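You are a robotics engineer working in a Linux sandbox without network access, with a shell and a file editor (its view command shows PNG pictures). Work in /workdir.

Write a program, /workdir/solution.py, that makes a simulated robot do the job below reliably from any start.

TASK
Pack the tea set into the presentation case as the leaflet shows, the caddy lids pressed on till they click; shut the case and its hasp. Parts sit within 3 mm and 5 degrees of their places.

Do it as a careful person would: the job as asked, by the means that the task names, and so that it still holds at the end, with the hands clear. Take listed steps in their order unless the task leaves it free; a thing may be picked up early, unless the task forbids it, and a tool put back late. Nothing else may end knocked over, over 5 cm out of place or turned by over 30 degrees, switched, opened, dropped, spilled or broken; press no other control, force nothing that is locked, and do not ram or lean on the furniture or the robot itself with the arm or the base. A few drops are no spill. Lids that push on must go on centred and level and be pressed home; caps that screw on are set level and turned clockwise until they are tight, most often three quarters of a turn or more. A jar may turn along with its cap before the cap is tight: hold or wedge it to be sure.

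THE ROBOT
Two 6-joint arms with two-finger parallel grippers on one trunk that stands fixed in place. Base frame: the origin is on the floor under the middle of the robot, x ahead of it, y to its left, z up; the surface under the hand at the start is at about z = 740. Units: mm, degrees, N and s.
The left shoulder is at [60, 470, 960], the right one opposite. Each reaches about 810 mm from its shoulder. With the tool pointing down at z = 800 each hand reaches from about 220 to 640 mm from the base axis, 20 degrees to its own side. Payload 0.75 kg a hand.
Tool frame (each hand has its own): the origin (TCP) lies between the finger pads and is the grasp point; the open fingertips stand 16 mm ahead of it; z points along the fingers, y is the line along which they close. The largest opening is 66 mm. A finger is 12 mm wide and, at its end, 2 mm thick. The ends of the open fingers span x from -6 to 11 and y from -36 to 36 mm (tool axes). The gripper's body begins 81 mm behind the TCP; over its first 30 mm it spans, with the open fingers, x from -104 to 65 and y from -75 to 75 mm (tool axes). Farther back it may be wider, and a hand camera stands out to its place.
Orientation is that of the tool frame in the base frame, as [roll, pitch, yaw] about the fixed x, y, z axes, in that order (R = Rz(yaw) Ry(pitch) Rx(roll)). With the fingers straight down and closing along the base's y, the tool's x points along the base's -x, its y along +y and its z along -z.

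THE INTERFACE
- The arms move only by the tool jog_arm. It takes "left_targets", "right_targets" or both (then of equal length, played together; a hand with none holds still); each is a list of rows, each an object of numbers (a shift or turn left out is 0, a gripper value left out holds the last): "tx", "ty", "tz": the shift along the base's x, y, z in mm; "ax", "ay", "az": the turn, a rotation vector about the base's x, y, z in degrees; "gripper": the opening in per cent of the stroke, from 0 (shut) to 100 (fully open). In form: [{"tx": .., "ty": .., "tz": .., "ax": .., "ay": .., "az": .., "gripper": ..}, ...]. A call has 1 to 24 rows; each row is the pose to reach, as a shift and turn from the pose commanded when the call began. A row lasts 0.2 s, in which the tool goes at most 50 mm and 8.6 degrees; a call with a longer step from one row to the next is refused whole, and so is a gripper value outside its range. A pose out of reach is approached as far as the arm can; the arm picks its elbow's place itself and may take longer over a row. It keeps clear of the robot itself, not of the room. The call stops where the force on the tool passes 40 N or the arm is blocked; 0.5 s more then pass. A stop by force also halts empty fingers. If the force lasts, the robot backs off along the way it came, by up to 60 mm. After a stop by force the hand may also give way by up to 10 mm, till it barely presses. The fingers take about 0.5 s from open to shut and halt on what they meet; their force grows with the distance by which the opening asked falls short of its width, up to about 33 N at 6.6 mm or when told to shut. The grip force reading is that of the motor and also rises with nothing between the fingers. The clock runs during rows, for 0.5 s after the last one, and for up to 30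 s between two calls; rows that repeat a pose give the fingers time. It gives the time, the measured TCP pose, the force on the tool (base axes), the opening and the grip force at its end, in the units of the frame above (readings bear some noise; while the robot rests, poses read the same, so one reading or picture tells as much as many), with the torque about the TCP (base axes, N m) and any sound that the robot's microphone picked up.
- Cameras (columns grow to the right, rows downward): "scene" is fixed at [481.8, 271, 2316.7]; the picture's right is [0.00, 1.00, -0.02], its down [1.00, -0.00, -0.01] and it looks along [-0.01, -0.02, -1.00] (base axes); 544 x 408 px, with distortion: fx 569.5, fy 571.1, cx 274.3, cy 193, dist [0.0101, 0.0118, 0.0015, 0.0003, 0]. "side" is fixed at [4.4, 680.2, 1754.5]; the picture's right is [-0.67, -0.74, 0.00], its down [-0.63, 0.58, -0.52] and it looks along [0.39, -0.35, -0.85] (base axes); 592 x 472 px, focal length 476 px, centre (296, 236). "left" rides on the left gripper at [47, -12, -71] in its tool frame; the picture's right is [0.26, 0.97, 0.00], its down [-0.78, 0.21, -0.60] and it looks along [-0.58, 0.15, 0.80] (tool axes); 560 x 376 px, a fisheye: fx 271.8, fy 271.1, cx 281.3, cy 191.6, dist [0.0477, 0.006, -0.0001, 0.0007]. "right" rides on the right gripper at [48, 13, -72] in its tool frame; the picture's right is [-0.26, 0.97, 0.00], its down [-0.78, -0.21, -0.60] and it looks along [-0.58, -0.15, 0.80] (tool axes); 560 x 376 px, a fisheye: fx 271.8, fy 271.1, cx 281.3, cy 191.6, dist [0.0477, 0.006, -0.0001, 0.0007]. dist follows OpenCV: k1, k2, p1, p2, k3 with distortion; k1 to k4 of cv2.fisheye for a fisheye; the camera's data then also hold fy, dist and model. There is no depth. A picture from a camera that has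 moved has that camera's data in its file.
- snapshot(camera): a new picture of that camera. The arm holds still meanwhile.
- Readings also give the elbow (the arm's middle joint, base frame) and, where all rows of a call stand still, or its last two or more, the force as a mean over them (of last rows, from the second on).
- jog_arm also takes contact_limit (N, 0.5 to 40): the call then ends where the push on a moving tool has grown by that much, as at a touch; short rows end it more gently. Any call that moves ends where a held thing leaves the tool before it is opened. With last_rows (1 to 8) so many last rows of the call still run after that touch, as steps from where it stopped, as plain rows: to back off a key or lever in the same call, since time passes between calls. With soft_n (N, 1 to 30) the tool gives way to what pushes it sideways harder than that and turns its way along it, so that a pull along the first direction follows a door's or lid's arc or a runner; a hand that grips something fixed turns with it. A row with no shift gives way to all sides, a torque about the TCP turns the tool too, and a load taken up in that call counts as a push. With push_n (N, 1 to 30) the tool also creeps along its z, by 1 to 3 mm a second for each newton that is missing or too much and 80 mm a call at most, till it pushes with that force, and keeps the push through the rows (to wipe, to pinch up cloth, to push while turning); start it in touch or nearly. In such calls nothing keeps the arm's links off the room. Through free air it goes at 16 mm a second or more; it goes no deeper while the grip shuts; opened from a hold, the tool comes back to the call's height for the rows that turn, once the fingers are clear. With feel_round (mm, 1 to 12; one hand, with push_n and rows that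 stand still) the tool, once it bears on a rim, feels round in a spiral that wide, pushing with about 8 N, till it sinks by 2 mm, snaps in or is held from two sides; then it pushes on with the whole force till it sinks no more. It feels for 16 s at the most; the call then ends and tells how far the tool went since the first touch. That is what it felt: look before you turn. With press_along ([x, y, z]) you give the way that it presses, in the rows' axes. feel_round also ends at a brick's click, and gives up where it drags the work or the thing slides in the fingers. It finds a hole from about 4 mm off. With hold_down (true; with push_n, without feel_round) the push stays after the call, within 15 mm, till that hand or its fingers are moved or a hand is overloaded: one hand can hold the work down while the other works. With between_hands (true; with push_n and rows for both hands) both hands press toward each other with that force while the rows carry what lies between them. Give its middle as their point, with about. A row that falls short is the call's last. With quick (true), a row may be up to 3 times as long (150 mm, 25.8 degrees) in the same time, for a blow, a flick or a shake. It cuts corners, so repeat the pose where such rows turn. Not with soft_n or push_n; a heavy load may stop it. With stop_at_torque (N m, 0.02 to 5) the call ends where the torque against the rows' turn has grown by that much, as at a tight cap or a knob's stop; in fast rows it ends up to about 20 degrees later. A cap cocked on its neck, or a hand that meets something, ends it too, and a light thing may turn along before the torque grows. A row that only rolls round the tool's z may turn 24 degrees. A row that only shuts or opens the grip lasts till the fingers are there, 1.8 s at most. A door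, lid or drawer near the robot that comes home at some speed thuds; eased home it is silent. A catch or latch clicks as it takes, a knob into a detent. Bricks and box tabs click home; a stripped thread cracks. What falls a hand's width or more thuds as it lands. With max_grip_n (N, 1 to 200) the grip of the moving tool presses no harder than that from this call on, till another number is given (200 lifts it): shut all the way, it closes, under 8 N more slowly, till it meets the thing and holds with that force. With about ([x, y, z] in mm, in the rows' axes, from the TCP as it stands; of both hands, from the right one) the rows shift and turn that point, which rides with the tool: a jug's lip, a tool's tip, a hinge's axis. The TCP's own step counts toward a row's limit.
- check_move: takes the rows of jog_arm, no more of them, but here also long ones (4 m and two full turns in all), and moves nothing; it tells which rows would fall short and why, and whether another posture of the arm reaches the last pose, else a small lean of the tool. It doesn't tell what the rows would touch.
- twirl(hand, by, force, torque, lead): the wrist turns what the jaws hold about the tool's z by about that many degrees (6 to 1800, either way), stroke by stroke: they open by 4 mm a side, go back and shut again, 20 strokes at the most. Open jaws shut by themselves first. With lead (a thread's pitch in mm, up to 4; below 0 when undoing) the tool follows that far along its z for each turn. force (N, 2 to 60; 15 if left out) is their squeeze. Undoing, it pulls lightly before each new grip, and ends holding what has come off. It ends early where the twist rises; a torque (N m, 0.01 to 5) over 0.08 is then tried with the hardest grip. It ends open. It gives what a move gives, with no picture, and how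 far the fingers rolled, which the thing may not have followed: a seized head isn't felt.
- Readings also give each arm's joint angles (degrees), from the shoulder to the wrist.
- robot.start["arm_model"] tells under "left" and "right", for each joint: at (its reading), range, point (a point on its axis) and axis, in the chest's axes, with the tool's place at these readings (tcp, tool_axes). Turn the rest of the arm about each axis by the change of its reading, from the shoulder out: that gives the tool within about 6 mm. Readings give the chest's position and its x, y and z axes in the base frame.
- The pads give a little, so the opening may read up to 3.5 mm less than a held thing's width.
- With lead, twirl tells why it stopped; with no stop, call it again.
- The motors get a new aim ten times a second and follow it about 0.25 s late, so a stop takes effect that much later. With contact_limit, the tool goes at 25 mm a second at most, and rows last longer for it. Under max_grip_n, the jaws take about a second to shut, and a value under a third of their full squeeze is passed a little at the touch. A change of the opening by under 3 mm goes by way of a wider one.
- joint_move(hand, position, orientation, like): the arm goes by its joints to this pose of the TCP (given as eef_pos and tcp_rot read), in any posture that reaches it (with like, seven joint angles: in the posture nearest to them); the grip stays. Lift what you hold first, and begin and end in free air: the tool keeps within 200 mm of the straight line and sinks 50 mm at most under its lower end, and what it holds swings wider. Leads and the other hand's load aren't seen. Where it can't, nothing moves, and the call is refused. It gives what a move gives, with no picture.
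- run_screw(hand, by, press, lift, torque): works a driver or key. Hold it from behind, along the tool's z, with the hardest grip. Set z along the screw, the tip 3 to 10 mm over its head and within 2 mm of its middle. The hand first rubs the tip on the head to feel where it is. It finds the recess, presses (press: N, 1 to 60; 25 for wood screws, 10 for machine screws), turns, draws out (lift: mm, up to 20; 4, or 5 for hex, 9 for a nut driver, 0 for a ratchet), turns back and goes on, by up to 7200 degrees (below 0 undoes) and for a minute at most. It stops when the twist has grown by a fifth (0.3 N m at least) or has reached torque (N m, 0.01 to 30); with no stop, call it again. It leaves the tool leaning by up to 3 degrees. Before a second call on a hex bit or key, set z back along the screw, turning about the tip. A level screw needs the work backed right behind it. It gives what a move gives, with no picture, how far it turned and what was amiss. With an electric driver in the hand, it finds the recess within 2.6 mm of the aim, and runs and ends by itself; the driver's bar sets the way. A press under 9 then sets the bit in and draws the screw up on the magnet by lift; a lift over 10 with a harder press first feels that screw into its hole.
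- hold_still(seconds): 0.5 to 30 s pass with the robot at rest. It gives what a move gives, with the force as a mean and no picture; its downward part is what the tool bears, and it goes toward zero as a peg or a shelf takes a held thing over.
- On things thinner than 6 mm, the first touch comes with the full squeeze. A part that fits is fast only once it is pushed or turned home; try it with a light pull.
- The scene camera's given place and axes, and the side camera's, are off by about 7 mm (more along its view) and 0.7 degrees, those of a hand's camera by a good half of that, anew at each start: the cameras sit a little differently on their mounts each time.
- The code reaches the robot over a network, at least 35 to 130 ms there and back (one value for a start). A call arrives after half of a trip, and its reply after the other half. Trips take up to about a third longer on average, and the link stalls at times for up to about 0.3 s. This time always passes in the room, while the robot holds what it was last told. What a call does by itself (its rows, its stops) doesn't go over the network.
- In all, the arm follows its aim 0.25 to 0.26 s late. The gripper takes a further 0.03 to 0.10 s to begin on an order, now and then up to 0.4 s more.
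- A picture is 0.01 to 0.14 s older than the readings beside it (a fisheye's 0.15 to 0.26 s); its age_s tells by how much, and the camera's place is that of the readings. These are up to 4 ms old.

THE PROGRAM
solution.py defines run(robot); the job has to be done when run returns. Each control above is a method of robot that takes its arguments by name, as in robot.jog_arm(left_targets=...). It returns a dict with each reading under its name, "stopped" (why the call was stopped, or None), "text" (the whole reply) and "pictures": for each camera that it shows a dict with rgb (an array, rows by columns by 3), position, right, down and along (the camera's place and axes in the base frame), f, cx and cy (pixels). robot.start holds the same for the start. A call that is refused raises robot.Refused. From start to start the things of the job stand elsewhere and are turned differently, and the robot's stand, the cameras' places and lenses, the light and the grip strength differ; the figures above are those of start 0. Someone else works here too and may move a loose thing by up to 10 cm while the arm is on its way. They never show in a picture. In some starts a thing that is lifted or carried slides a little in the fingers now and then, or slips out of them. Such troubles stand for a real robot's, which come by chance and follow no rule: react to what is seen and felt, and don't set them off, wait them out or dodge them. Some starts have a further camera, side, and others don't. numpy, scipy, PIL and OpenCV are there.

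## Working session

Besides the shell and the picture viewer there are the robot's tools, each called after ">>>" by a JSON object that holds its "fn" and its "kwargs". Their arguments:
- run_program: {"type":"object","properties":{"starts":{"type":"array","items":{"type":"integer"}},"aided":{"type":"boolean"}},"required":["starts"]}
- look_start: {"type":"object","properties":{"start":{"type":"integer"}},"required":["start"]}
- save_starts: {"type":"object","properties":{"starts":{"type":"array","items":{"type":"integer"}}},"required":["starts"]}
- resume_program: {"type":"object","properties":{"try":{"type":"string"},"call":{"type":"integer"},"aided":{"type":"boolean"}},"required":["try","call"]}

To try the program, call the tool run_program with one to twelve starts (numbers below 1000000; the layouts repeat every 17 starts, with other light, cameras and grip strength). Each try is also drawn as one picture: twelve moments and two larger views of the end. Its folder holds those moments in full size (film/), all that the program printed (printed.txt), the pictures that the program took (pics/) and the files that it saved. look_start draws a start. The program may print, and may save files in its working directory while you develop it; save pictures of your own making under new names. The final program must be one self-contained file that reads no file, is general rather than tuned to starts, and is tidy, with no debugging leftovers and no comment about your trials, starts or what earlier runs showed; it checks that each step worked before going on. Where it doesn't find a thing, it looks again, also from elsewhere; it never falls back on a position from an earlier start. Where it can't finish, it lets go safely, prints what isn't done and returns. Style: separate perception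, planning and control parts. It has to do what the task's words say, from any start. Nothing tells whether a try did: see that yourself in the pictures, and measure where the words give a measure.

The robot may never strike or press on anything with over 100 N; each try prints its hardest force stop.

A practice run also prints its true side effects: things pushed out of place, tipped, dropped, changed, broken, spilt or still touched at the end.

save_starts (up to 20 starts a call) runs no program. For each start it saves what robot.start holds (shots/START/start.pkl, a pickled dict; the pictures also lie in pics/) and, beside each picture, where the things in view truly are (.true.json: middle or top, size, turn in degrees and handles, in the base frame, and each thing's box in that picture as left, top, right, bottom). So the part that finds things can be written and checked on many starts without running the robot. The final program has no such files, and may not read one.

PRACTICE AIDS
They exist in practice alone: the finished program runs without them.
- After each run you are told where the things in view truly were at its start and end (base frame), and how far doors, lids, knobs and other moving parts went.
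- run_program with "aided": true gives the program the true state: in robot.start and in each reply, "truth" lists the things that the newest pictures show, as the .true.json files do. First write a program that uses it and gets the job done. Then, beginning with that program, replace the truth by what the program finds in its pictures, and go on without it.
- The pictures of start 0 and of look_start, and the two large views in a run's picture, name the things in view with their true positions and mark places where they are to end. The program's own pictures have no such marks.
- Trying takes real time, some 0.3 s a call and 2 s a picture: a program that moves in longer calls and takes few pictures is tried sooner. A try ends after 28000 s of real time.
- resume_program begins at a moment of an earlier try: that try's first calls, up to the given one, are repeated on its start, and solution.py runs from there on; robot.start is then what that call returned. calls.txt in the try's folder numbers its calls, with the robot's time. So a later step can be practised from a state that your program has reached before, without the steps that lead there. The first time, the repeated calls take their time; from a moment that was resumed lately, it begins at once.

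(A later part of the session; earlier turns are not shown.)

```bash
cd /workdir; cat src/o_handle.py
```

```text
# ======================================================================
# Control: taking parts and setting them down
# ======================================================================

GENTLE_GRIP, LIGHT_GRIP, FIRM_GRIP, FULL_GRIP = 5.0, 12.0, 32.0, 200.0
GRIP_FORCES = {TEAPOT: 20.0, PITCHER: 20.0, **dict.fromkeys((RED_CADDY, GREEN_CADDY) + CADDY_LIDS, FIRM_GRIP)}
DELICATE = (INFUSER, SIEVE, CUP)  # they need no squeeze while they hang upright
BLOCKED = 3.8  # a load that stays so far above where it is sent rests on something


class Handler:
    """Carries parts, one leg at a time."""

    def __init__(self, rig):
        self.rig, self.world, self.eyes = rig, rig.world, rig.eyes
        self.refusals = dict.fromkeys(PLACES, 0)  # how often a part has been found sitting badly there
        self.clicked = set()  # the places at which a lid has clicked

    def carry(self, part, leg):
        if self.take(part, leg):
            self.put(leg.arm, leg.target)

    def take(self, part, leg):
        """Picks the part up, unless a close look shows that the grasp has to be planned anew."""
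        arm, shape, grip = leg.arm, part.shape, part.grip
        ahead = apply(inverse(leg.grasp), shape.body)
        clear = min(21.0 - ahead[np.abs(ahead[:, 0]) < 16.0, 2].min(), HOVER)
        self.rig.travel(arm, backed_off(part.T @ leg.grasp, HOVER), grip.opening(OPEN_PLAY))
        if not self.is_in_place(arm, part):
            return False
        arm.follow([backed_off(part.T @ leg.grasp, clear)], rest=2)
        if not self.is_in_place(arm, part):
            arm.back_off(HOVER - clear)
            return False
        if not arm.reach_in(part.T @ leg.grasp, clear):
            raise Lost(part, 'cannot be reached as it was seen')
        force = GRIP_FORCES.get(shape, LIGHT_GRIP)
        arm.set_gap(0.0, max_grip_n=force)
        say('   grip', arm.miss(part.T @ leg.grasp), 'gap', arm.gap, 'width', grip.width)  #DEV
        if not grip.width - 6.0 < arm.gap < grip.width + 3.0:
            raise Lost(part, 'is not between the fingers')
        hold = inverse(arm.pose) @ part.T
        hold[1, 3] -= apply(hold, UP * grip.height)[1]
        sunk = max(float(self.world.ground(part.middle)) - part.T[2, 3], 0.0) if part.tilt < 35 else 0.0
        arm.carry(part, hold)
        arm.clicked = False
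        if shape in DELICATE and part.tilt < 10.0:
            force = GENTLE_GRIP
        arm.follow([shifted(arm.pose, UP * (24.0 + sunk))], CREEP, free=False, max_grip_n=force)
        say('   lifted gap', arm.gap, 'force', self.rig.robot.last[arm.side + '_finger_force'])  #DEV
        return True

    def is_in_place(self, arm, part):
        """Looks at the part, and tells whether it is near enough to where it was for its grasp to stay good."""
        shape, view = part.shape, self.eyes.look(arm)
        seen = see_again(self.world, view, part)
        dev_view('hover', view, seen, part)  #DEV
        if seen.merit < SEEN:
            raise Lost(part, 'is not where it was')
        if shape.round:
            seen.T = pose(seen.T[:3, 3], turn_onto(part.T[:3, 2], seen.T[:3, 2]) @ part.T[:3, :3])
        change, part.T = difference(seen.T, part.T), seen.T
        return norm(change[:3]) < 7.0 and norm(change[3:]) < 9.0

    def put(self, arm, target):
        """Sets the arm's load down at the target; tells the world where it has come to rest."""
        for _ in range(6):
            seat = self.line_up(arm, target)
            if self.enter(arm, seat, target) and self.bring_home(arm, seat, target):
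                return self.let_go(arm, target, seat)
            self.world.calibration.loosen('case', (2.0, 2.0, 0.7))
            arm.follow([shifted(seat, UP * (target.entry + 10.0))], CREEP, free=False)
        raise Trouble('the %s does not go into its place' % arm.load.shape.name)

    def aim(self, arm, target):
        """The tool's pose with the load on the target, as a function that follows what further looks reveal."""
        part, world = arm.load, self.world
        target = world.target_at(target.place) if target.place else target
        risks, poses = LegPlanner(self.rig, part).place_risks(arm, target, inverse(arm.hold)[None], 8.0)
        say('   put risk %.2f' % risks.min())  #DEV
        if not np.isfinite(risks.min()):
            raise Trouble('the %s cannot be set down as it is held' % part.shape.name)
        risks = risks[:, 0] * np.where(are_alike(poses[:, 0], arm.pose), 0.5, 1.0)
        rest = poses[risks.argmin(), 0] @ arm.hold
        in_case = inverse(world.case) @ rest
        return lambda: (world.case @ in_case if target.place else rest) @ inverse(arm.hold)

    def line_up(self, arm, target):
        """Brings the load just over the target; gives the tool's pose with the load seated."""
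        seat, part = self.aim(arm, target), arm.load
        for looks in range(7):
            before = seat()
            off = difference(before, arm.pose)
            near = norm(off[:2]) < 25.0 and norm(off[3:]) < 8.0
            if near:
                arm.follow([shifted(before, UP * (target.entry + 8.0))], CREEP, rest=2)
            else:
                self.rig.travel(arm, shifted(before, UP * (target.entry + 20.0)))
            hold = arm.hold  #DEV
            view = self.eyes.look(arm)
            dev_view('held', view, part, Part(part.shape, arm.pose @ hold))  #DEV
            if target.place and 'case' in view.astray:
                raise Trouble('the case is not where it was')
            if target.place and part.merit < SEEN:
                raise Trouble('the %s does not sit in the fingers as it should' % part.shape.name)
            change = difference(seat(), before)
            if norm(change[3:]) > 7.0:
                seat = self.aim(arm, target)
            elif not target.place or near and (norm(change[:3]) < 2.5 or looks > 3):
                return seat()
        raise Trouble('the %s cannot be lined up' % part.shape.name)

    def enter(self, arm, seat, target):
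        """Takes the load past the rim of its place; tells whether it has gone in, as far as its height can tell."""
        foot, stop = arm.hold[:3, 3], stop_height(arm, target)
        path = way_in(self.rig, arm, seat, target)
        arm.follow(path[:1], CREEP, rest=2)
        arm.settle(path[0], 0.9 if target.place else 2.5, foot, 4)
        say('   above', arm.miss(path[0], foot), 'stop %.1f' % stop)  #DEV
        if not target.place:
            return True
        arm.follow(path[1:], (2.5, 2.5), free=False, rest=2)
        say('   entered', arm.miss(seat, foot), 'entry', target.entry, 'turn', difference(arm.pose, seat)[3:])  #DEV
        passed = max(target.entry - 4.0, stop + 2.2)
        if arm.height_over(seat) > passed:
            arm.descend(seat, max(target.entry - 9.0, stop - 0.5))
        return arm.height_over(seat) < passed

    def bring_home(self, arm, seat, target):
        """Takes the load the rest of its way down; tells whether it may be let go."""
        if target.place and arm.load.shape in CADDY_LIDS:
            return self.press_home(arm, seat, target.place)
        foot, stop = arm.hold[:3, 3], stop_height(arm, target)
        if target.place and target.place.base and norm(arm.miss(seat, foot)[:2]) > 1.2:
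            arm.settle(shifted(seat, UP * (stop + 3.0)), 0.9, foot, 2)
            say('   centred', arm.miss(seat, foot))  #DEV
        short = arm.height_over(seat) - stop
        if short > 1.5:
            short = arm.descend(seat, stop) - stop
        on_rim = target.place and short > BLOCKED and target.entry - stop - short < 8.0
        if short > 2.0 and not on_rim:
            short = min(arm.descend(seat, stop - min(short, 3.5)) - stop, short)
        return not target.place or short < BLOCKED

    def press_home(self, arm, seat, place):
        """Presses a caddy's lid down ever harder, till it clicks or goes astray; tells whether it has clicked."""
        inward = -bearing(arm.linkage.azimuth(seat[:3, 3]))
        for depth in (1.0, 8.0, 16.0, 25.0, 35.0):
            if not arm.clicked:
                arm.follow([shifted(seat, depth * (0.25 * inward - UP))], (5.0, 4.0), free=False, rest=3)
            miss = arm.miss(seat, arm.hold[:3, 3])
            say('   pressed', depth, miss, arm.force, arm.clicked)  #DEV
            if arm.clicked or norm(miss[:2]) > 5.0 or not -3.5 < miss[2] < (4.5 if depth > 1.0 else 7.0):
                break
        arm.relax()
        self.world.calibration.loosen('case', (2.0, 2.0, 0.7))
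        if arm.clicked:
            self.clicked.add(place)
        return arm.clicked

    def let_go(self, arm, target, seat):
        """Opens the fingers, backs off, and sees how the part has come to rest."""
        part, place, world = arm.load, target.place, self.world
        T, gap = seat @ arm.hold, part.grip.opening(RELEASE_PLAY)
        for _ in range(3):
            arm.set_gap(gap)
            if arm.gap > gap - 3.5:
                break
            say('   wedged', arm.gap, arm.height_over(seat))  #DEV
            arm.set_gap(0.0)
            arm.follow([shifted(arm.pose, 3.0 * UP)], CREEP, free=False, rest=2)
        arm.carry(None, None)
        if not place:
            T = world.dropped(part.shape, pose(T[:3, 3], turn_z(heading(T[:3, 0]))) if T[2, 2] > 0.8 else T)
        part.T, part.place, part.grip = T, place, part.shape.grips[0]
        arm.back_off()
        if place:
            world.calibration.loosen('case', (0.7, 0.7, 0.25))
            return self.judge(part, place, [self.eyes.look(arm)])
        view = self.eyes.look(arm)
        seen = see_again(world, view, part)
        dev_view('left', view, seen, part)  #DEV
        if seen.merit < SEEN:
            raise Lost(part, 'is not seen where it was set down')
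        part.T = seen.T

    def judge(self, part, place, views):
        """Takes the part for packed, or leaves it to be set there anew, each time with more leeway.

        Where the views leave a doubt, it looks from other sides. Once in, the infuser and a caddy's lid cannot be
        lifted without what bears them.
        """
        world = self.world
        leeway = 4.0 if part.shape in CADDY_LIDS else 2.0 if part.shape is INFUSER else 0.3 * self.refusals[place]
        seen = see_packed(world, views, part, place) if views else Part(part.shape, part.T)
        if views: dev_view('left', views[0], seen, part)  #DEV
        part.place = None
        if seen.merit < WELL_SEEN or not world.is_seated(seen, place, leeway):
            views = views + self.rig.close_looks(part.top)
            seen = see_packed(world, views, part, place)
            dev_view('again', views[-1], seen, part)  #DEV
        if seen.merit < SEEN:
            raise Lost(part, 'is not seen where it was set down')
        if world.is_seated(seen, place, leeway) and (part.shape not in CADDY_LIDS or place in self.clicked):
            part.T, part.place = world.seated(seen, place), place
        else:
            part.T, part.refused = seen.T, True
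            self.refusals[place] += 1
            self.clicked.discard(place)

    def straighten(self, teapot):
        """Turns the packed teapot back by its neck, if what was put into it has left it askew."""
        rig, world = self.rig, self.world
        for _ in range(3):
            seen = see_packed(world, rig.close_looks(teapot.top), teapot, teapot.place)
            say('   teapot #%d merit %.2f skew %.1f' % (rig.robot.n, seen.merit, world.skew(seen)))  #DEV
            skew = world.skew(seen)
            if abs(skew) < 2.0:
                return
            arm, grasp = plan_twist(rig, teapot)
            rig.take_hold(arm, grasp, TEAPOT_NECK.grips[0].width, LIGHT_GRIP)
            foot = apply(world.case, teapot.place.T[:3, 3])
            arm.follow([turned_about(arm.pose, foot, turn_z(-1.3 * skew))], (2.0, 1.0), free=False, rest=2)
            arm.set_gap(TEAPOT_NECK.grips[0].opening(RELEASE_PLAY))
            arm.back_off()
            teapot.T = pose(foot, turn_z(heading(seen.T[:3, 0]) - skew))


class Hauler:
    """Slides the case round to face the robot."""

    def __init__(self, rig):
        self.rig, self.world, self.handler = rig, rig.world, Handler(rig)

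    def is_done(self):
        if any(part.place for part in self.world.parts): return True  #DEV
        return is_handy(self.world) and not stranded(self.rig, self.world.case)

    def step(self):
        """Moves a part out of the case's way, or the case away from such a part, or else pulls the case onward."""
        way, blockers = way_round(self.world)
        blockers += [part for part in stranded(self.rig, self.world.case if is_handy(self.world) else way[-1])
                     if part not in blockers]
        say(' way', [(*T[:2, 3].round().tolist(), round(heading(T[:3, 0]))) for T in way[::4]], [p.shape.name for p in blockers])  #DEV

        def keep_out(points, radius):
            clearances = [case_clearance(way, points + UP * height).min(0) for height in (10.0, 55.0)]
            return np.min(clearances, 0) < radius + 26.0

        if blockers:
            legs = {part: LegPlanner(self.rig, part).fetch(keep_out) for part in blockers}
            part = min(blockers, key=lambda part: legs[part].risk if legs[part] else np.inf)
            leg, aside = legs[part], way_aside(self.world, part)
            if leg and (leg.risk < RISKY or len(aside) < 3):
                return self.handler.carry(part, leg)
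            if len(aside) > 2:
                way = aside
        self.pull(way)

    def pull(self, way):
        haul, world = plan_haul(self.rig, way), self.world
        arm = haul.arm
        say(' haul', arm.side, haul.width, haul.grasp[:2, 3], 'lean %.0f' % lean_of(haul.grasp), len(haul.way), '%.2f' % haul.merit)  #DEV
        self.rig.take_hold(arm, haul.grasp, haul.width, FULL_GRIP)
        grasp, before = inverse(world.case) @ arm.pose, world.landmarks()
        goal = haul.way[-1] @ grasp
        arm.follow(haul.way @ grasp, (12.0, 3.0), free=False, rest=2)
        say('   pulled', difference(arm.pose, goal), arm.gap)  #DEV
        lag = np.clip(difference(goal, arm.pose) * vec(1, 1, 0, 0, 0, 1), -12.0, 12.0)
        arm.follow([moved(goal, 1.6 * lag)], (6.0, 2.0), free=False, rest=2)
        say('   pulled', difference(arm.pose, goal), arm.gap)  #DEV
        arm.relax()
        world.calibration.set_landmark('case', arm.pose @ inverse(grasp))
        world.follow(before)
        case = world.case  #DEV
        arm.set_gap(haul.width + OPEN_PLAY)
        arm.back_off()
        self.rig.get_bearings()
        say('   case', world.case[:2, 3], heading(world.case[:3, 0]), 'slip', difference(world.case, case))  #DEV
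```

```bash
cd /workdir; cat src/p_job.py
```

```text
# ======================================================================
# The job
# ======================================================================

MISHAPS = (Trouble, ArithmeticError, LookupError, ValueError, cv2.error)


class Job:
    """Does the steps in their order, and recovers from what goes wrong in them."""

    def __init__(self, robot):
        self.rig = Rig(robot)
        self.world, self.handler = self.rig.world, Handler(self.rig)
        self.inspected = False

    def work(self):
        world, hauler, closer = self.world, Hauler(self.rig), Closer(self.rig)
        self.insist('finding the parts', lambda: world.parts, self.rig.take_stock)
        self.insist('turning the case toward the robot', hauler.is_done, hauler.step, 16)
        for _ in range(3):
            for place in PLACES:
                self.insist('packing the ' + place.name, lambda: world.packed(place), lambda: self.fill(place), 12)
            self.insist('checking the parts', lambda: self.inspected or self.open_places(), self.inspect)
            if self.inspected:
                break
        else:
            raise Trouble('parts keep leaving their places')
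        self.insist('shutting the lid', lambda: not world.lid_angle, closer.lower_lid)
        self.insist('shutting the hasp', lambda: world.hasp_shut, closer.push_hasp)
        self.insist('clearing the hands', lambda: all(map(self.rig.is_parked, self.rig.arms)), self.rig.park_both)

    def open_places(self):
        return [place for place in PLACES if not self.world.packed(place)]

    def insist(self, what, is_done, step, tries=4):
        """Repeats a step till it is done, but not after the same mishap four times; after each it recovers first."""
        mishap, mishaps = None, []
        for _ in range(tries):
            try:
                if mishap:
                    self.recover(mishap)
                    mishap = None
                if is_done():
                    return
                checkpoint(self, what)  #DEV
                step()
            except MISHAPS as raised:
                mishap = raised
                mishaps.append(str(mishap))
                print('%s: %s' % (what, mishap))
                dev_trouble(mishap)  #DEV
                if mishaps.count(str(mishap)) == 4:
                    break
        if mishap or not is_done():
            raise Trouble(what + ' has failed')

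    def recover(self, mishap):
        """Frees the hands, and looks again at whatever may have moved."""
        rig, lost = self.rig, mishap.part if isinstance(mishap, Lost) else None
        self.world.parts = [part for part in self.world.parts if part is not lost]
        for arm in rig.arms:
            if arm.load is lost:
                arm.carry(None, None)
            if not rig.is_parked(arm):
                if not arm.load:
                    arm.set_gap(min(arm.gap + 8.0, FULL_GAP))
                if arm.pose[2, 3] < TABLE_Z + 130.0:
                    clear = shifted(arm.pose, 40.0 * UP) if arm.load else backed_off(arm.pose, 50.0)
                    arm.follow([clear], CREEP, free=False)
        if lost:
            return rig.take_stock()
        rig.get_bearings()
        for arm in rig.arms:
            if arm.load:
                self.handler.put(arm, LegPlanner(rig, arm.load).way_down(arm))

    def fill(self, place):
        """Carries a part one leg toward the place; what has fallen into the case comes first."""
        world = self.world
        if not any(part.shape is place.shape and not part.place for part in world.parts):
            self.rig.take_stock()
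        loose = [part for part in world.parts if not part.place]
        fallen = [part for part in loose if world.over_case(part.middle)]
        for part in fallen:
            if not part.refused and world.place_under(part):
                return self.handler.judge(part, world.place_under(part), [])
        parts = [part for part in fallen or loose if part.shape is place.shape]
        if parts:
            part, leg = plan_leg(self.rig, parts, world.target_at(place))
        elif fallen:
            part, leg = fallen[0], LegPlanner(self.rig, fallen[0]).fetch()
            if not leg:
                raise Lost(part, 'cannot be taken out of the case')
        else:
            return self.find_at(place)
        say(' leg', place.name, leg.arm.side, 'risk %.2f' % leg.risk, 'lean %.0f' % lean_of(part.T @ leg.grasp), 'tilt %.0f' % part.tilt, 'final' if leg.target.place else leg.target.T[:3, 3])  #DEV
        self.handler.carry(part, leg)

    def find_at(self, place):
        """Looks whether a part that is found nowhere else has dropped right into its place."""
        world, part = self.world, Part(place.shape, self.world.case @ place.T)
        seen = see_packed(world, self.rig.close_looks(part.top), part, place)
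        if seen.merit < WELL_SEEN or not world.is_seated(seen, place, 3.0):
            raise Trouble('the %s is not found' % place.shape.name)
        world.parts.append(seen)

    def inspect(self):
        """Looks at each part that lies uppermost in the case, and closer at one that seems to be off its place."""
        rig, world = self.rig, self.world
        parts = [world.packed(place) for place in PLACES if not any(other.base is place for other in PLACES)]
        tops = np.array([part.top for part in parts])
        views = rig.survey(tops)

        def sits(part, views):
            seen = see_packed(world, views, part, part.place)
            say('   inspected', part.place.name, 'merit %.2f' % seen.merit, len(views))  #DEV
            return seen.merit > SEEN and world.is_seated(seen, part.place, 2.0)

        for part, top in zip(parts, tops):
            best = [view for view, _ in best_sights(world, views, top, 2)]
            if not sits(part, best) and not sits(part, rig.close_looks(top)):
                raise Lost(part, 'has left its place')
        self.handler.straighten(world.packed(PLACES[0]))
        self.inspected = True

    def give_up(self, reason):
        """Sets down what is held, clears the hands, and says what is not done."""
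        for _ in range(3):
            try:
                self.recover(reason)
                self.rig.park_both()
                break
            except MISHAPS as raised:
                reason = raised
        left = ['the %s is not packed' % place.name for place in self.open_places()]
        if self.world.lid_angle:
            left.append('the lid is not shut')
        if not self.world.hasp_shut:
            left.append('the hasp is not shut')
        print('Not done: %s.' % '; '.join(left or ['the hands are not clear']))


def run(robot):
    job = Job(robot)
    try:
        job.work()
        print('The tea set is packed; the case and its hasp are shut.')
    except Trouble as trouble:
        print('Giving up: %s.' % trouble)
        job.give_up(trouble)
```

```bash
cd /workdir; cat src/l_grasp.py src/j_eyes.py
```

```text
# ======================================================================
# Planning: grasps, and the legs by which a part gets to its place
# ======================================================================

HOVER, OPEN_PLAY, RELEASE_PLAY = 62.0, 14.0, 7.0
RISKY = 4.0
SHARP_FEET = {RED_CADDY: 8.0, GREEN_CADDY: 8.0, RED_LID: 8.0, GREEN_LID: 8.0, POT_LID: 8.0, SAUCER: 6.0, SCOOP: 3.0}


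def ring_grasps(part, leans):
    """The tool's poses in the part's frame, by lean and by azimuth; the fingers close across the part's axis."""
    pad = pose(-vec(PAD_X, 0.0, part.grip.depth))
    return np.array([[pose([x, 0.0, part.grip.height], tool_axes(azimuth, lean)) @ pad
                      for x, azimuth in part.shape.holds] for lean in leans])


def lean_of(poses):
    return np.degrees(np.arccos(np.clip(-poses[..., 2, 2], -1, 1)))


def backed_off(poses, distance):
    """The poses drawn back along their axes; those that lean much are righted on the way, to keep the wrist bent."""
    righting = np.maximum(lean_of(poses) - 42.0, 0.0)[..., None] * min(distance / HOVER, 1.0)
    turns = small_poses(np.concatenate([0 * poses[..., :3, 2], unit(np.cross(UP, poses[..., :3, 2])) * righting], -1))
    righted = turns @ poses
    righted[..., :3, 3] = poses[..., :3, 3] - distance * righted[..., :3, 2]
    return righted


def facing(shape, T, linkage):
    """The same pose, but a round part is turned about its axis to face the way it leans, or away from the shoulder."""
    if not shape.round:
        return T
    way = -UP if 0.98 > abs(T[2, 2]) else bearing(linkage.azimuth(T[:3, 3]))
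    return T @ pose(R=turn_z(heading(way @ T[:3, :3])))


def pose_risks(arm, poses, gap, ground, others, dip):
    """How risky each pose is for taking or leaving a part, coming along the tool's axis; inf where it will not do.

    The fingers may reach so far (dip) into the ground.
    """
    linkage, shape, poses = arm.linkage, poses.shape[:-2], poses.reshape(-1, 4, 4)
    angles, spare = linkage.solve(poses)
    lean = lean_of(poses)
    keep = np.flatnonzero((spare > 1.0) & (lean < 63.0))
    balls = hand_balls(gap)
    tips = balls[:, 2] > 10.0
    depth, room = np.zeros(len(poses)), np.full(len(poses), FAR)
    depth[keep] = np.minimum(arm_room(linkage, poses[keep], balls[tips], ground), 0.0)
    keep = keep[depth[keep] > -dip]
    for distance, solids, where in ((dip, ground, ~tips), (0.0, others, slice(None)), (18.0, others, slice(None)),
                                    (40.0, others, slice(None)), (HOVER, ground + others, slice(None))):
        if len(keep):
            clear = arm_room(linkage, backed_off(poses[keep], distance), balls[where], solids)
            room[keep] = np.minimum(room[keep], clear + 8.0 * (solids is ground))
            keep = keep[clear > (0.0 if solids is ground else 1.5)]
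    merits = (np.minimum(room, 12.0) + 1.5 * depth - 0.12 * lean - 0.002 * lean ** 2 + 0.25 * np.minimum(spare, 22.0)
              - 0.012 * np.abs(angles[:, 5]))
    for T in arm.shunned:
        merits -= 10.0 * are_alike(poses, T)
    risks = np.full(len(poses), np.inf)
    risks[keep] = np.exp(-merits[keep] / 6.0)
    return risks.reshape(shape)


class Target:
    """Where a part is to be set down: on the ground, or at its place in the case."""

    def __init__(self, T, place=None):
        self.T, self.place = T, place
        self.entry, self.sunk = (place.entry, place.sunk) if place else (0.0, 0.0)

    def poses(self, shape, linkage):
        """The target's pose, in each of the turns about the upright that will do."""
        turns = [0.0, 180.0] if shape is SCOOP else [0.0]
        if shape.round and self.T[2, 2] > 0.5:
            turns = np.arange(0, 360, 15.0) + linkage.azimuth(self.T[:3, 3]) - heading(self.T[:3, 0])
        return np.array([turned_about(self.T, self.T[:3, 3], turn_z(angle)) for angle in turns])


class Leg:
    """One carry: the arm, its grasp, and where the part is set down."""

    def __init__(self, risk, arm, grasp, target):
        self.risk, self.arm, self.grasp, self.target = risk, arm, grasp, target


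def safest(legs):
    return min((leg for leg in legs if leg), key=lambda leg: leg.risk, default=None)


class LegPlanner:
    """Finds carries for one part among the others."""

    def __init__(self, rig, part, but=(), case=None):
        """The parts in but are left out, and the case may be taken to stand at another pose."""
        world = rig.world
        self.rig, self.world, self.part, self.shape = rig, world, part, part.shape
        self.ground = world.grounds(case)
        self.obstacles = world.furniture() + world.case_solids(case)[1:] + world.part_solids([part, *but])
        self.others = {arm: self.obstacles + [rig.parked_hand(rig.other(arm))] for arm in rig.arms}
        self.leans = np.arange(-100, 101, 10) if is_lying(part.T) else np.r_[-55:-44:5, -40:41:10, 45:56:5]
        self.grasps = ring_grasps(part, self.leans + 180 * (part.tilt > UPSIDE_DOWN))
        self.known = {}

    def can_take(self):
        return any(self.pick_risks(arm, self.part.T).min() < RISKY for arm in self.rig.arms)

    def pick_risks(self, arm, T):
        key = arm, T.tobytes()
            poses = facing(self.shape, T, arm.linkage) @ self.grasps
            gap = self.part.grip.opening(OPEN_PLAY)
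            self.known[key] = pose_risks(arm, poses, gap, self.ground, self.others[arm], 1.0)

    def place_risks(self, arm, target, grasps, dip=5.0):
        """Risks and poses of the tool, for each of the target's turns and each grasp."""
        poses = target.poses(self.shape, arm.linkage)[:, None] @ grasps
        others = [solid for solid in self.others[arm] if solid.distance(apply(solid.to_own, target.T[:3, 3])) > 1.0]
        return pose_risks(arm, poses, self.part.grip.opening(RELEASE_PLAY), self.ground, others, dip), poses

    def arrival_risks(self, arm, target):
        """For each grasp, the risk of the best way to set the part down."""
        key = arm, target
            alike = self.shape.round and target.T[2, 2] > 0.999
            grasps = self.grasps[:, :1] if alike else self.grasps
            risks = self.place_risks(arm, target, grasps.reshape(-1, 4, 4))[0].min(0).reshape(grasps.shape[:2])
            self.known[key] = risks * (2.0 if target.place else 1.0)

    def leg(self, T, target):
        """The best single carry from the pose T to the target, or None."""
        legs, leaning = [], 0.002 * np.abs(self.leans)[:, None] * (T[2, 2] > 0.8)
        for arm in self.rig.arms:
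            if max(arm.linkage.distance(T[:3, 3]), arm.linkage.distance(target.T[:3, 3])) < 775.0:
                risks = self.pick_risks(arm, T)
                if np.isfinite(risks).any():
                    risks = risks + self.arrival_risks(arm, target) + leaning
                if np.isfinite(risks).any():
                    spun = inverse(T) @ facing(self.shape, T, arm.linkage)
                    grasp = spun @ self.grasps[np.unravel_index(risks.argmin(), risks.shape)]
                    rest = target if target.place else Target(target.T @ inverse(spun))
                    legs.append(Leg(risks.min() + 0.04 * self.rig.is_parked(arm), arm, grasp, rest))
        return safest(legs)

    def free_spots(self, cost, count, keep_out=None):
        """Level spots with room around them, back from the table's edge, the cheapest first and some way apart."""
        world, radius = self.world, min(self.shape.span, 28.0)
        grid = np.meshgrid(np.arange(-176, 260, 8.0), np.arange(-520, 520, 12.0), [0.0])
        points = world.middle + np.stack(grid, -1).reshape(-1, 3)
        points[:, 2] = world.ground(points)
        ring = Edges.circle(np.zeros(3), radius + 4.0, ANY_CHANGE, 8).point
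        around = points[:, None] + ring
        level = np.all(world.ground(around) == points[:, 2:], 1) & world.in_work_area(around).all(1)
        points = points[level & ~world.over_case(points)]
        column = points[:, None] + UP * vec(6, 20, 40, 70)[:, None]
        room = room_of(column, radius, self.obstacles + world.case_solids())
        toward_edge = np.maximum(world.edge + 110.0 - points[:, 0], 0.0)
        costs = cost(points) - 2.0 * np.minimum(room, 30.0) + 0.025 * toward_edge ** 2
        costs[room < 8.0] = np.inf
        if keep_out is not None:
            costs[keep_out(points, self.shape.span)] = np.inf
        spots = []
        while len(spots) < count and np.isfinite(costs.min()):
            spots.append(points[costs.argmin()])
            costs[np.linalg.norm(points - spots[-1], axis=1) < 55.0] = np.inf
        return spots

    def rests(self, spot, tilt, azimuth):
        """Targets on the ground at the spot, with the part tilted by so much, in the turns that differ."""
        turns = [0.0] if self.shape.round and tilt < 45 else np.arange(0, 180 if self.shape is SCOOP else 360, 45.0)
        for yaw in turns:
            T = pose(spot, turn_z(azimuth + yaw) @ turn([0.0, tilt, 0.0]))
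            if tilt > 45:
                T = shifted(T, (spot - apply(T, self.shape.middle)) * vec(1, 1, 0))
            T = self.world.dropped(self.shape, T)
            points = apply(T, np.vstack(self.shape.hulls))
            low = points[points[:, 2] < spot[2] + 12.0]
            if (np.all(self.world.ground(low) == spot[2]) and self.world.in_work_area(low - vec(8, 0, 0)).all()
                    and room_of(points[None], 0.0, self.obstacles + self.world.case_solids())[0] > 5.0):
                yield Target(T)

    def by_way_of(self, relay, target):
        """The first of two legs, with the risk of both."""
        second = self.leg(relay.T, target)
        first = second and self.leg(self.part.T, relay)
        return first and Leg(first.risk + second.risk + 0.25, first.arm, first.grasp, first.target)

    def nearest_linkage(self, T):
        return min((arm.linkage for arm in self.rig.arms), key=lambda linkage: linkage.distance(T[:3, 3]))

    def plan(self, target):
        """The first leg of the best way to the target, straight there or by way of a free spot; or None."""
        if self.part.tilt > UPSIDE_DOWN:
            return self.fetch()
        best = self.leg(self.part.T, target)
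        ends = [self.nearest_linkage(T).shoulder for T in (self.part.T, target.T)]

        def stretch(points):
            return np.max([np.abs(np.linalg.norm((points - end)[:, :2], axis=1) - 400.0) for end in ends], 0)

        if not best or best.risk > 0.9:
            for number, spot in enumerate(self.free_spots(stretch, 6)):
                best = safest([best] + [self.by_way_of(relay, target) for relay in self.rests(spot, 0.0, 0.0)])
                if best and best.risk < 1.0 + number:
                    break
        return best or self.fetch()

    def way_down(self, arm):
        """A free spot on which the arm can set down the part as it holds it, as nearly upright as can be."""
        here, grasp, linkage = self.part.T[:3, 3], inverse(arm.hold)[None], arm.linkage
        rests = []
        for spot in self.free_spots(lambda points: np.linalg.norm(points - here, axis=1), 8):
            rests += [rest for tilt in (0.0, 18.0) for rest in self.rests(spot, tilt, linkage.azimuth(spot))]
            for lean in (-30.0, 0.0, 25.0, 50.0):
                R = tool_axes(linkage.azimuth(spot), lean) @ arm.hold[:3, :3]
                rests.append(Target(self.world.dropped(self.shape, pose(spot - R @ self.shape.middle, R))))
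        for rest in sorted(rests, key=lambda rest: -round(rest.T[2, 2], 3)):
            if self.place_risks(arm, rest, grasp)[0].min() < 3.0:
                return rest
        raise Trouble('no spot is found to set down the %s' % self.shape.name)

    def fetch(self, keep_out=None):
        """A leg that takes the part to where its arm works best, upright or else lying handily; or None."""
        T, linkage = self.part.T, self.nearest_linkage(self.part.T)

        def cost(points):
            reach = np.linalg.norm((points - linkage.shoulder)[:, :2], axis=1)
            return np.abs(reach - 420.0) + 0.2 * np.linalg.norm(points - T[:3, 3], axis=1)

        spots = self.free_spots(cost, 5, keep_out)
        inverted, tilts = self.part.tilt > UPSIDE_DOWN, [0.0]
        if self.part.tilt > 35:
            tilts = [100.0, 85.0] if inverted else [0.0, 18.0] + [tilt for tilt in self.shape.tilts if tilt % 180]
        for tilt in tilts:
            best = None
            for spot in spots:
                righted = Target(self.world.dropped(self.shape, pose(spot, turn([0.0, 18.0, 0.0]))))
                legs = [self.by_way_of(rest, righted) if tilt > 45 and not inverted else self.leg(T, rest)
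                        for rest in self.rests(spot, tilt, linkage.azimuth(spot))]
                best = safest([best] + legs)
                if best and best.risk < 0.5:
                    break
            if best:
                return best
        return None


def plan_leg(rig, parts, target):
    """One of the parts with its next leg toward the target; or a neighbour that hinders it, with a leg aside."""
    plans = []
    for part in sorted(parts, key=lambda part: norm(part.middle - target.T[:3, 3])):
        leg = LegPlanner(rig, part).plan(target)
        if leg and leg.risk < RISKY:
            return part, leg
        plans += [(part, leg)] if leg else []
    for part in parts:
        if not LegPlanner(rig, part).can_take():
            near = [other for other in rig.world.parts
                    if not other.place and 0.0 < norm(other.middle - part.middle) < 160.0]
            near.sort(key=lambda other: norm(other.middle - part.middle))
            for but in [[other] for other in near] + [near[:count] for count in range(2, len(near) + 1)]:
                leg = LegPlanner(rig, part, but).can_take() and LegPlanner(rig, but[0]).fetch(
                    lambda points, radius: np.linalg.norm(points - part.middle, axis=1) < 150.0)
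                if leg:
                    return but[0], leg
    if not plans:
        raise Lost(parts[0], 'cannot be taken as it lies')
    return min(plans, key=lambda plan: plan[1].risk)


def plan_twist(rig, teapot):
    """The arm and its grasp, in the case's frame, that take the packed teapot by its neck."""
    stack = [part for part in rig.world.parts if norm((part.middle - teapot.middle)[:2]) < 15.0]
    neck = Part(TEAPOT_NECK, rig.world.case @ teapot.place.T @ pose(UP * TEAPOT.profile[-2, 1]))
    leg = LegPlanner(rig, neck, stack).leg(neck.T, Target(neck.T))
    if not leg:
        raise Trouble('no way is found to turn the teapot')
    return leg.arm, inverse(rig.world.case) @ neck.T @ leg.grasp


def stop_height(arm, target):
    """How high over its seat the arm's load hangs when it is seated or the fingertips are about to meet the rim."""
    up = target.T[2, :3]
    tips = (apply(inverse(arm.hold), hand_balls(arm.gap)[:, :3]) @ up).min() - (arm.load.shape.body @ up).min()
    return max(target.sunk + 0.4 - tips, 0.0) if target.sunk or not target.place else 0.0


def way_in(rig, arm, seat, target):
    """The tool's poses that take its load from just over the rim to just under it.

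    A part with a sharp foot goes in tipped: its low edge dips past the rim and slides to the wall; then it is righted.
    In a well the low edge leads; a lid that goes over a neck trails it.
    """
    shape, foot = arm.load.shape, apply(seat, arm.hold[:3, 3])
    lowest = stop_height(arm, target) - target.entry

    def posed(way, tilt, shift, height):
        tipped = turned_about(seat, foot, turn(np.cross(UP, way) * (tilt if target.sunk else -tilt)))
        return shifted(tipped, way * shift + UP * (target.entry + max(height, lowest)))

    way = unit(np.cross(seat[:3, 1], UP))
    if target.place and shape in SHARP_FEET:
        tilt, ways = SHARP_FEET[shape], [way, -way]
        balls, solids = hand_balls(arm.gap), rig.world.obstacles([arm.load])
        rooms = [min(arm_room(arm.linkage, [posed(way, tilt, -2.0, 5.0), posed(way, tilt, 2.5, -1.0)],
                              balls[balls[:, 2] < 0.0], solids).min(), 8.0)
                 + way @ bearing(arm.linkage.azimuth(foot)) for way in ways]
        way = ways[np.argmax(rooms)]
        say('   way', way, np.round(rooms, 1))  #DEV
        if max(rooms) > -1.0:
            return [posed(way, *step) for step in ((tilt, -2.0, 5.5), (tilt, -2.0, -2.0), (tilt, 2.8, -4.0),
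                                                   (0.0, 1.5, -5.5), (0.0, 0.0, -7.0))]
    return [posed(way, 0.0, 0.0, 3.0), posed(way, 0.0, 0.0, -7.0)]


class Eyes:
    """Takes pictures, and places their cameras by the edges of the case and the boards."""

    def __init__(self, robot, world):
        self.robot, self.world, self.calibration = robot, world, world.calibration
        pictures = robot.start['pictures']
        self.gains = {camera: white_balance(pictures[camera]) for camera in ('scene',) + SIDES}
        self.blank = {side: self._seat(side, pictures[side], robot.start[side + '_finger_gap']) for side in SIDES}

    def _seat(self, side, picture, gap):
        """Finds the camera's place on the hand; gives a view that knows how far each pixel is from being hidden."""
        calibration = self.calibration
        view = View(picture, calibration.mount(side))
        calibration.seat_camera(side, camera_seat(view, gap))
        fingers = lambda eye: finger_outline(gap), lambda x: small_poses(0 * x[..., :6]), view.hidden
        calibration.observe(view, lambda x: calibration.mount(side, x), [fingers], (2, 2))
        free = np.pad(1 - (view.hidden | finger_mask(view, pose(), FULL_GAP)), 1)
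        view.inset = cv2.distanceTransform(free, cv2.DIST_L2, 3)[1:-1, 1:-1]
        return view

    def _place(self, name):
        return lambda x: self.calibration.landmark(name, x)

    def _shapes(self, names, hidden):
        return [(lambda eye, name=name: self.world.landmark_outline(name, eye), self._place(name), hidden)
                for name in names]

    def _covered(self, view, margin):
        covered = np.zeros_like(view.hidden)
        for points in self.world.covers():
            paint_hull(covered, view, points)
        return grown(covered, margin) | view.hidden

    def overhead(self, picture=None):
        picture = picture or self.robot.snapshot(camera='scene')['pictures']['scene']
        return View(picture, self.calibration.mount('scene'), self.gains['scene'])

    def find_landmarks(self):
        """Finds the case and the boards afresh from above; gives the view."""
        view = self.overhead()
        if not self.world.survey_from_above(view):
            raise Trouble('the case or a board is not in sight')
        before = self.world.landmarks()
        self.calibration.observe(view, lambda x: self.calibration.mount('scene', x),
                                 self._shapes(before, self._covered(view, 1)), (4, 3, 2, 2))
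        self.world.follow(before)
        self.world.update_leaflet(view)
        return view

    def look(self, arm):
        """A view from the arm's camera; it also tells how the part in the hand sits there."""
        calibration, side = self.calibration, arm.side
        picture = self.robot.snapshot(camera=side)['pictures'][side]
        arm.angles = arm.linkage.solve(camera_pose(picture) @ inverse(calibration.base[side]))[0]
        view = View(picture, arm.pose @ calibration.mount(side), self.gains[side])
        view.side, view.angles = side, arm.angles
        view.hidden |= finger_mask(view, arm.pose, arm.gap)
        gilded = np.zeros_like(view.hidden)
        paint_hull(gilded, view, self.world.case_hulls()[0])
        view.labels[(gilded > 0) & (view.labels == BOARD)] = GREY
        if arm.load:
            seen = see_in_hand(view, arm.pose, arm.load, arm.hold)
            arm.load.merit = seen.merit
            arm.carry(arm.load, inverse(arm.pose) @ seen.T)
        self.register(view)
        arm.carry(arm.load, arm.hold)
        return view

    def register(self, view):
        """Places a new view; where it bears out a landmark poorly, it tries whether the landmarks have been nudged."""
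        calibration, before, prior = self.calibration, self.world.landmarks(), self.calibration.state()
        merit = self.locate(view)
        if any(agreeing < 0.78 * visible - 2 for agreeing, visible in view.support.values()):
            least = -np.inf if view.astray else merit + 5.0
            calibration.restore(prior)
            for name in view.support:
                calibration.loosen(name, (5.0, 5.0, 1.7))
            if self.locate(view) < least:
                calibration.restore(prior)
                self.locate(view)
        self.world.follow(before)

    def locate(self, view):
        """Places a hand's view by the landmarks and learns from it, unless they are not where they should be.

        Afterwards view.astray names the landmarks that were not, and view.anchor is the case's pose.
        """
        calibration, world = self.calibration, self.world

        def camera(x):
            return calibration.tool(view.side, view.angles, x) @ calibration.mount(view.side, x)

        view.place(camera(calibration.x))
        covered = self._covered(view, 4)
        names, doubt = [], 0.0
        for name, T in world.landmarks().items():
            points = apply(T, world.landmark_outline(name, apply(inverse(T), view.eye)).point)
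            points = points[sample(covered, view.project(points), 1, cv2.INTER_NEAREST) == 0]
            if len(points) >= 6:
                names.append(name)
                doubt = max(doubt, calibration.doubt(view, camera, self._place(name), points[::4]))
        guesses = [None] if names else []
        if doubt > 12.0:
            guesses += [calibration.explain_turn(camera, view.T[:3, :3] @ rotvec)
                        for rotvec in rough_turns(view, world)]
        reaches = [reach for reach in (20, 14, 10, 7) if reach < 3 * doubt] + [5, 3, 2, 2]
        before, fits = calibration.state(), []
        for guess in guesses:
            counts = calibration.observe(view, camera, self._shapes(names, covered), reaches, guess)
            fits.append((np.sum(counts, 0) @ vec(1.0, -0.62), dict(zip(names, counts)), calibration.state()))
            calibration.restore(before)
            if np.sum(counts, 0) @ vec(1.0, -0.85) > 0.0 and fits[-1][0] > 25.0:
                break
        merit, view.support, after = max(fits, key=lambda fit: fit[0], default=(0.0, {}, before))
        view.astray = [name for name, (agreeing, visible) in view.support.items()
                       if agreeing < (0.6 if name == 'case' else 0.5) * visible - 8]
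        if not view.astray and (doubt < 20.0 or merit > 12.0):
            calibration.restore(after)
        view.place(camera(calibration.x))
        view.anchor = world.case
        height, width = view.hidden.shape
        ground = view.on_level(np.mgrid[1.5:width:4, 1.5:height:4].T, TABLE_Z)
        view.cluttered = grown(cv2.resize(np.uint8(~world.in_work_area(ground)), (width, height)), 3)
        return merit

    def relocate(self, view):
        """Places an earlier view anew, by what has been learnt since."""
        before = self.calibration.state()
        self.calibration.forget_slack(view.side, 0.0)
        self.locate(view)
        self.calibration.restore(before)
        view.place(self.world.case @ inverse(view.anchor) @ view.T)
```

```bash
cd /workdir; for s in 100 101 102 103 104 105 106 107 108 109; do echo == $s; cat runs/048_start$s/printed.txt | cut -c1-250; wc -l runs/048_start$s/calls.txt; done; ./py exp/to.py 048
```

```text
== 100
packing the green lid: the green lid cannot be taken as it lies
The tea set is packed; the case and its hasp are shut.
732 runs/048_start100/calls.txt
== 101
packing the sieve: the sieve has slipped out of the fingers
packing the red caddy: the red caddy is not where it was
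packing the cup 2: the cup is not where it was
packing the cup 2: the right arm was held up on its way
packing the cup 3: the cup cannot be taken as it lies
packing the cup 3: the cup cannot be taken as it lies
packing the cup 3: the cup cannot be taken as it lies
packing the cup 3: the cup cannot be taken as it lies
Giving up: packing the cup 3 has failed.
Not done: the cup 3 is not packed; the cup 4 is not packed; the scoop is not packed; the lid is not shut; the hasp is not shut.
791 runs/048_start101/calls.txt
== 102
turning the case toward the robot: a move was refused: row 1 steps farther than a row can; nothing moved
packing the infuser: the infuser is not where it was
packing the green caddy: the case is not where it was
packing the green lid: the case is not where it was
The tea set is packed; the case and its hasp are shut.
741 runs/048_start102/calls.txt
== 103
packing the infuser: the infuser has slipped out of the fingers
packing the saucer 2: the saucer has slipped out of the fingers
The tea set is packed; the case and its hasp are shut.
841 runs/048_start103/calls.txt
== 104
packing the green caddy: the green caddy cannot be taken as it lies
packing the red lid: the case is not where it was
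packing the red lid: the case is not where it was
packing the saucer 3: the saucer is not where it was
The tea set is packed; the case and its hasp are shut.
907 runs/048_start104/calls.txt
== 105
Giving up: packing the green caddy has failed.
Not done: the green caddy is not packed; the red lid is not packed; the green lid is not packed; the saucer 1 is not packed; the saucer 2 is not packed; the saucer 3 is not packed; the saucer 4 is not packed; the cup 1 is not packed; the cup 2 is not
439 runs/048_start105/calls.txt
== 106
packing the red lid: the red lid is not where it was
The tea set is packed; the case and its hasp are shut.
681 runs/048_start106/calls.txt
== 107
packing the cup 3: the cup has slipped out of the fingers
The tea set is packed; the case and its hasp are shut.
709 runs/048_start107/calls.txt
== 108
packing the green lid: the case is not where it was
packing the green lid: the case is not where it was
packing the green lid: the case is not where it was
packing the green lid: the case is not where it was
Giving up: packing the green lid has failed.
Not done: the green lid is not packed; the saucer 1 is not packed; the saucer 2 is not packed; the saucer 3 is not packed; the saucer 4 is not packed; the cup 1 is not packed; the cup 2 is not packed; the cup 3 is not packed; the cup 4 is not packed;
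342 runs/048_start108/calls.txt
== 109
packing the sieve: the sieve has slipped out of the fingers
packing the teapot lid: the teapot lid cannot be taken as it lies
The tea set is packed; the case and its hasp are shut.
679 runs/048_start109/calls.txt
```

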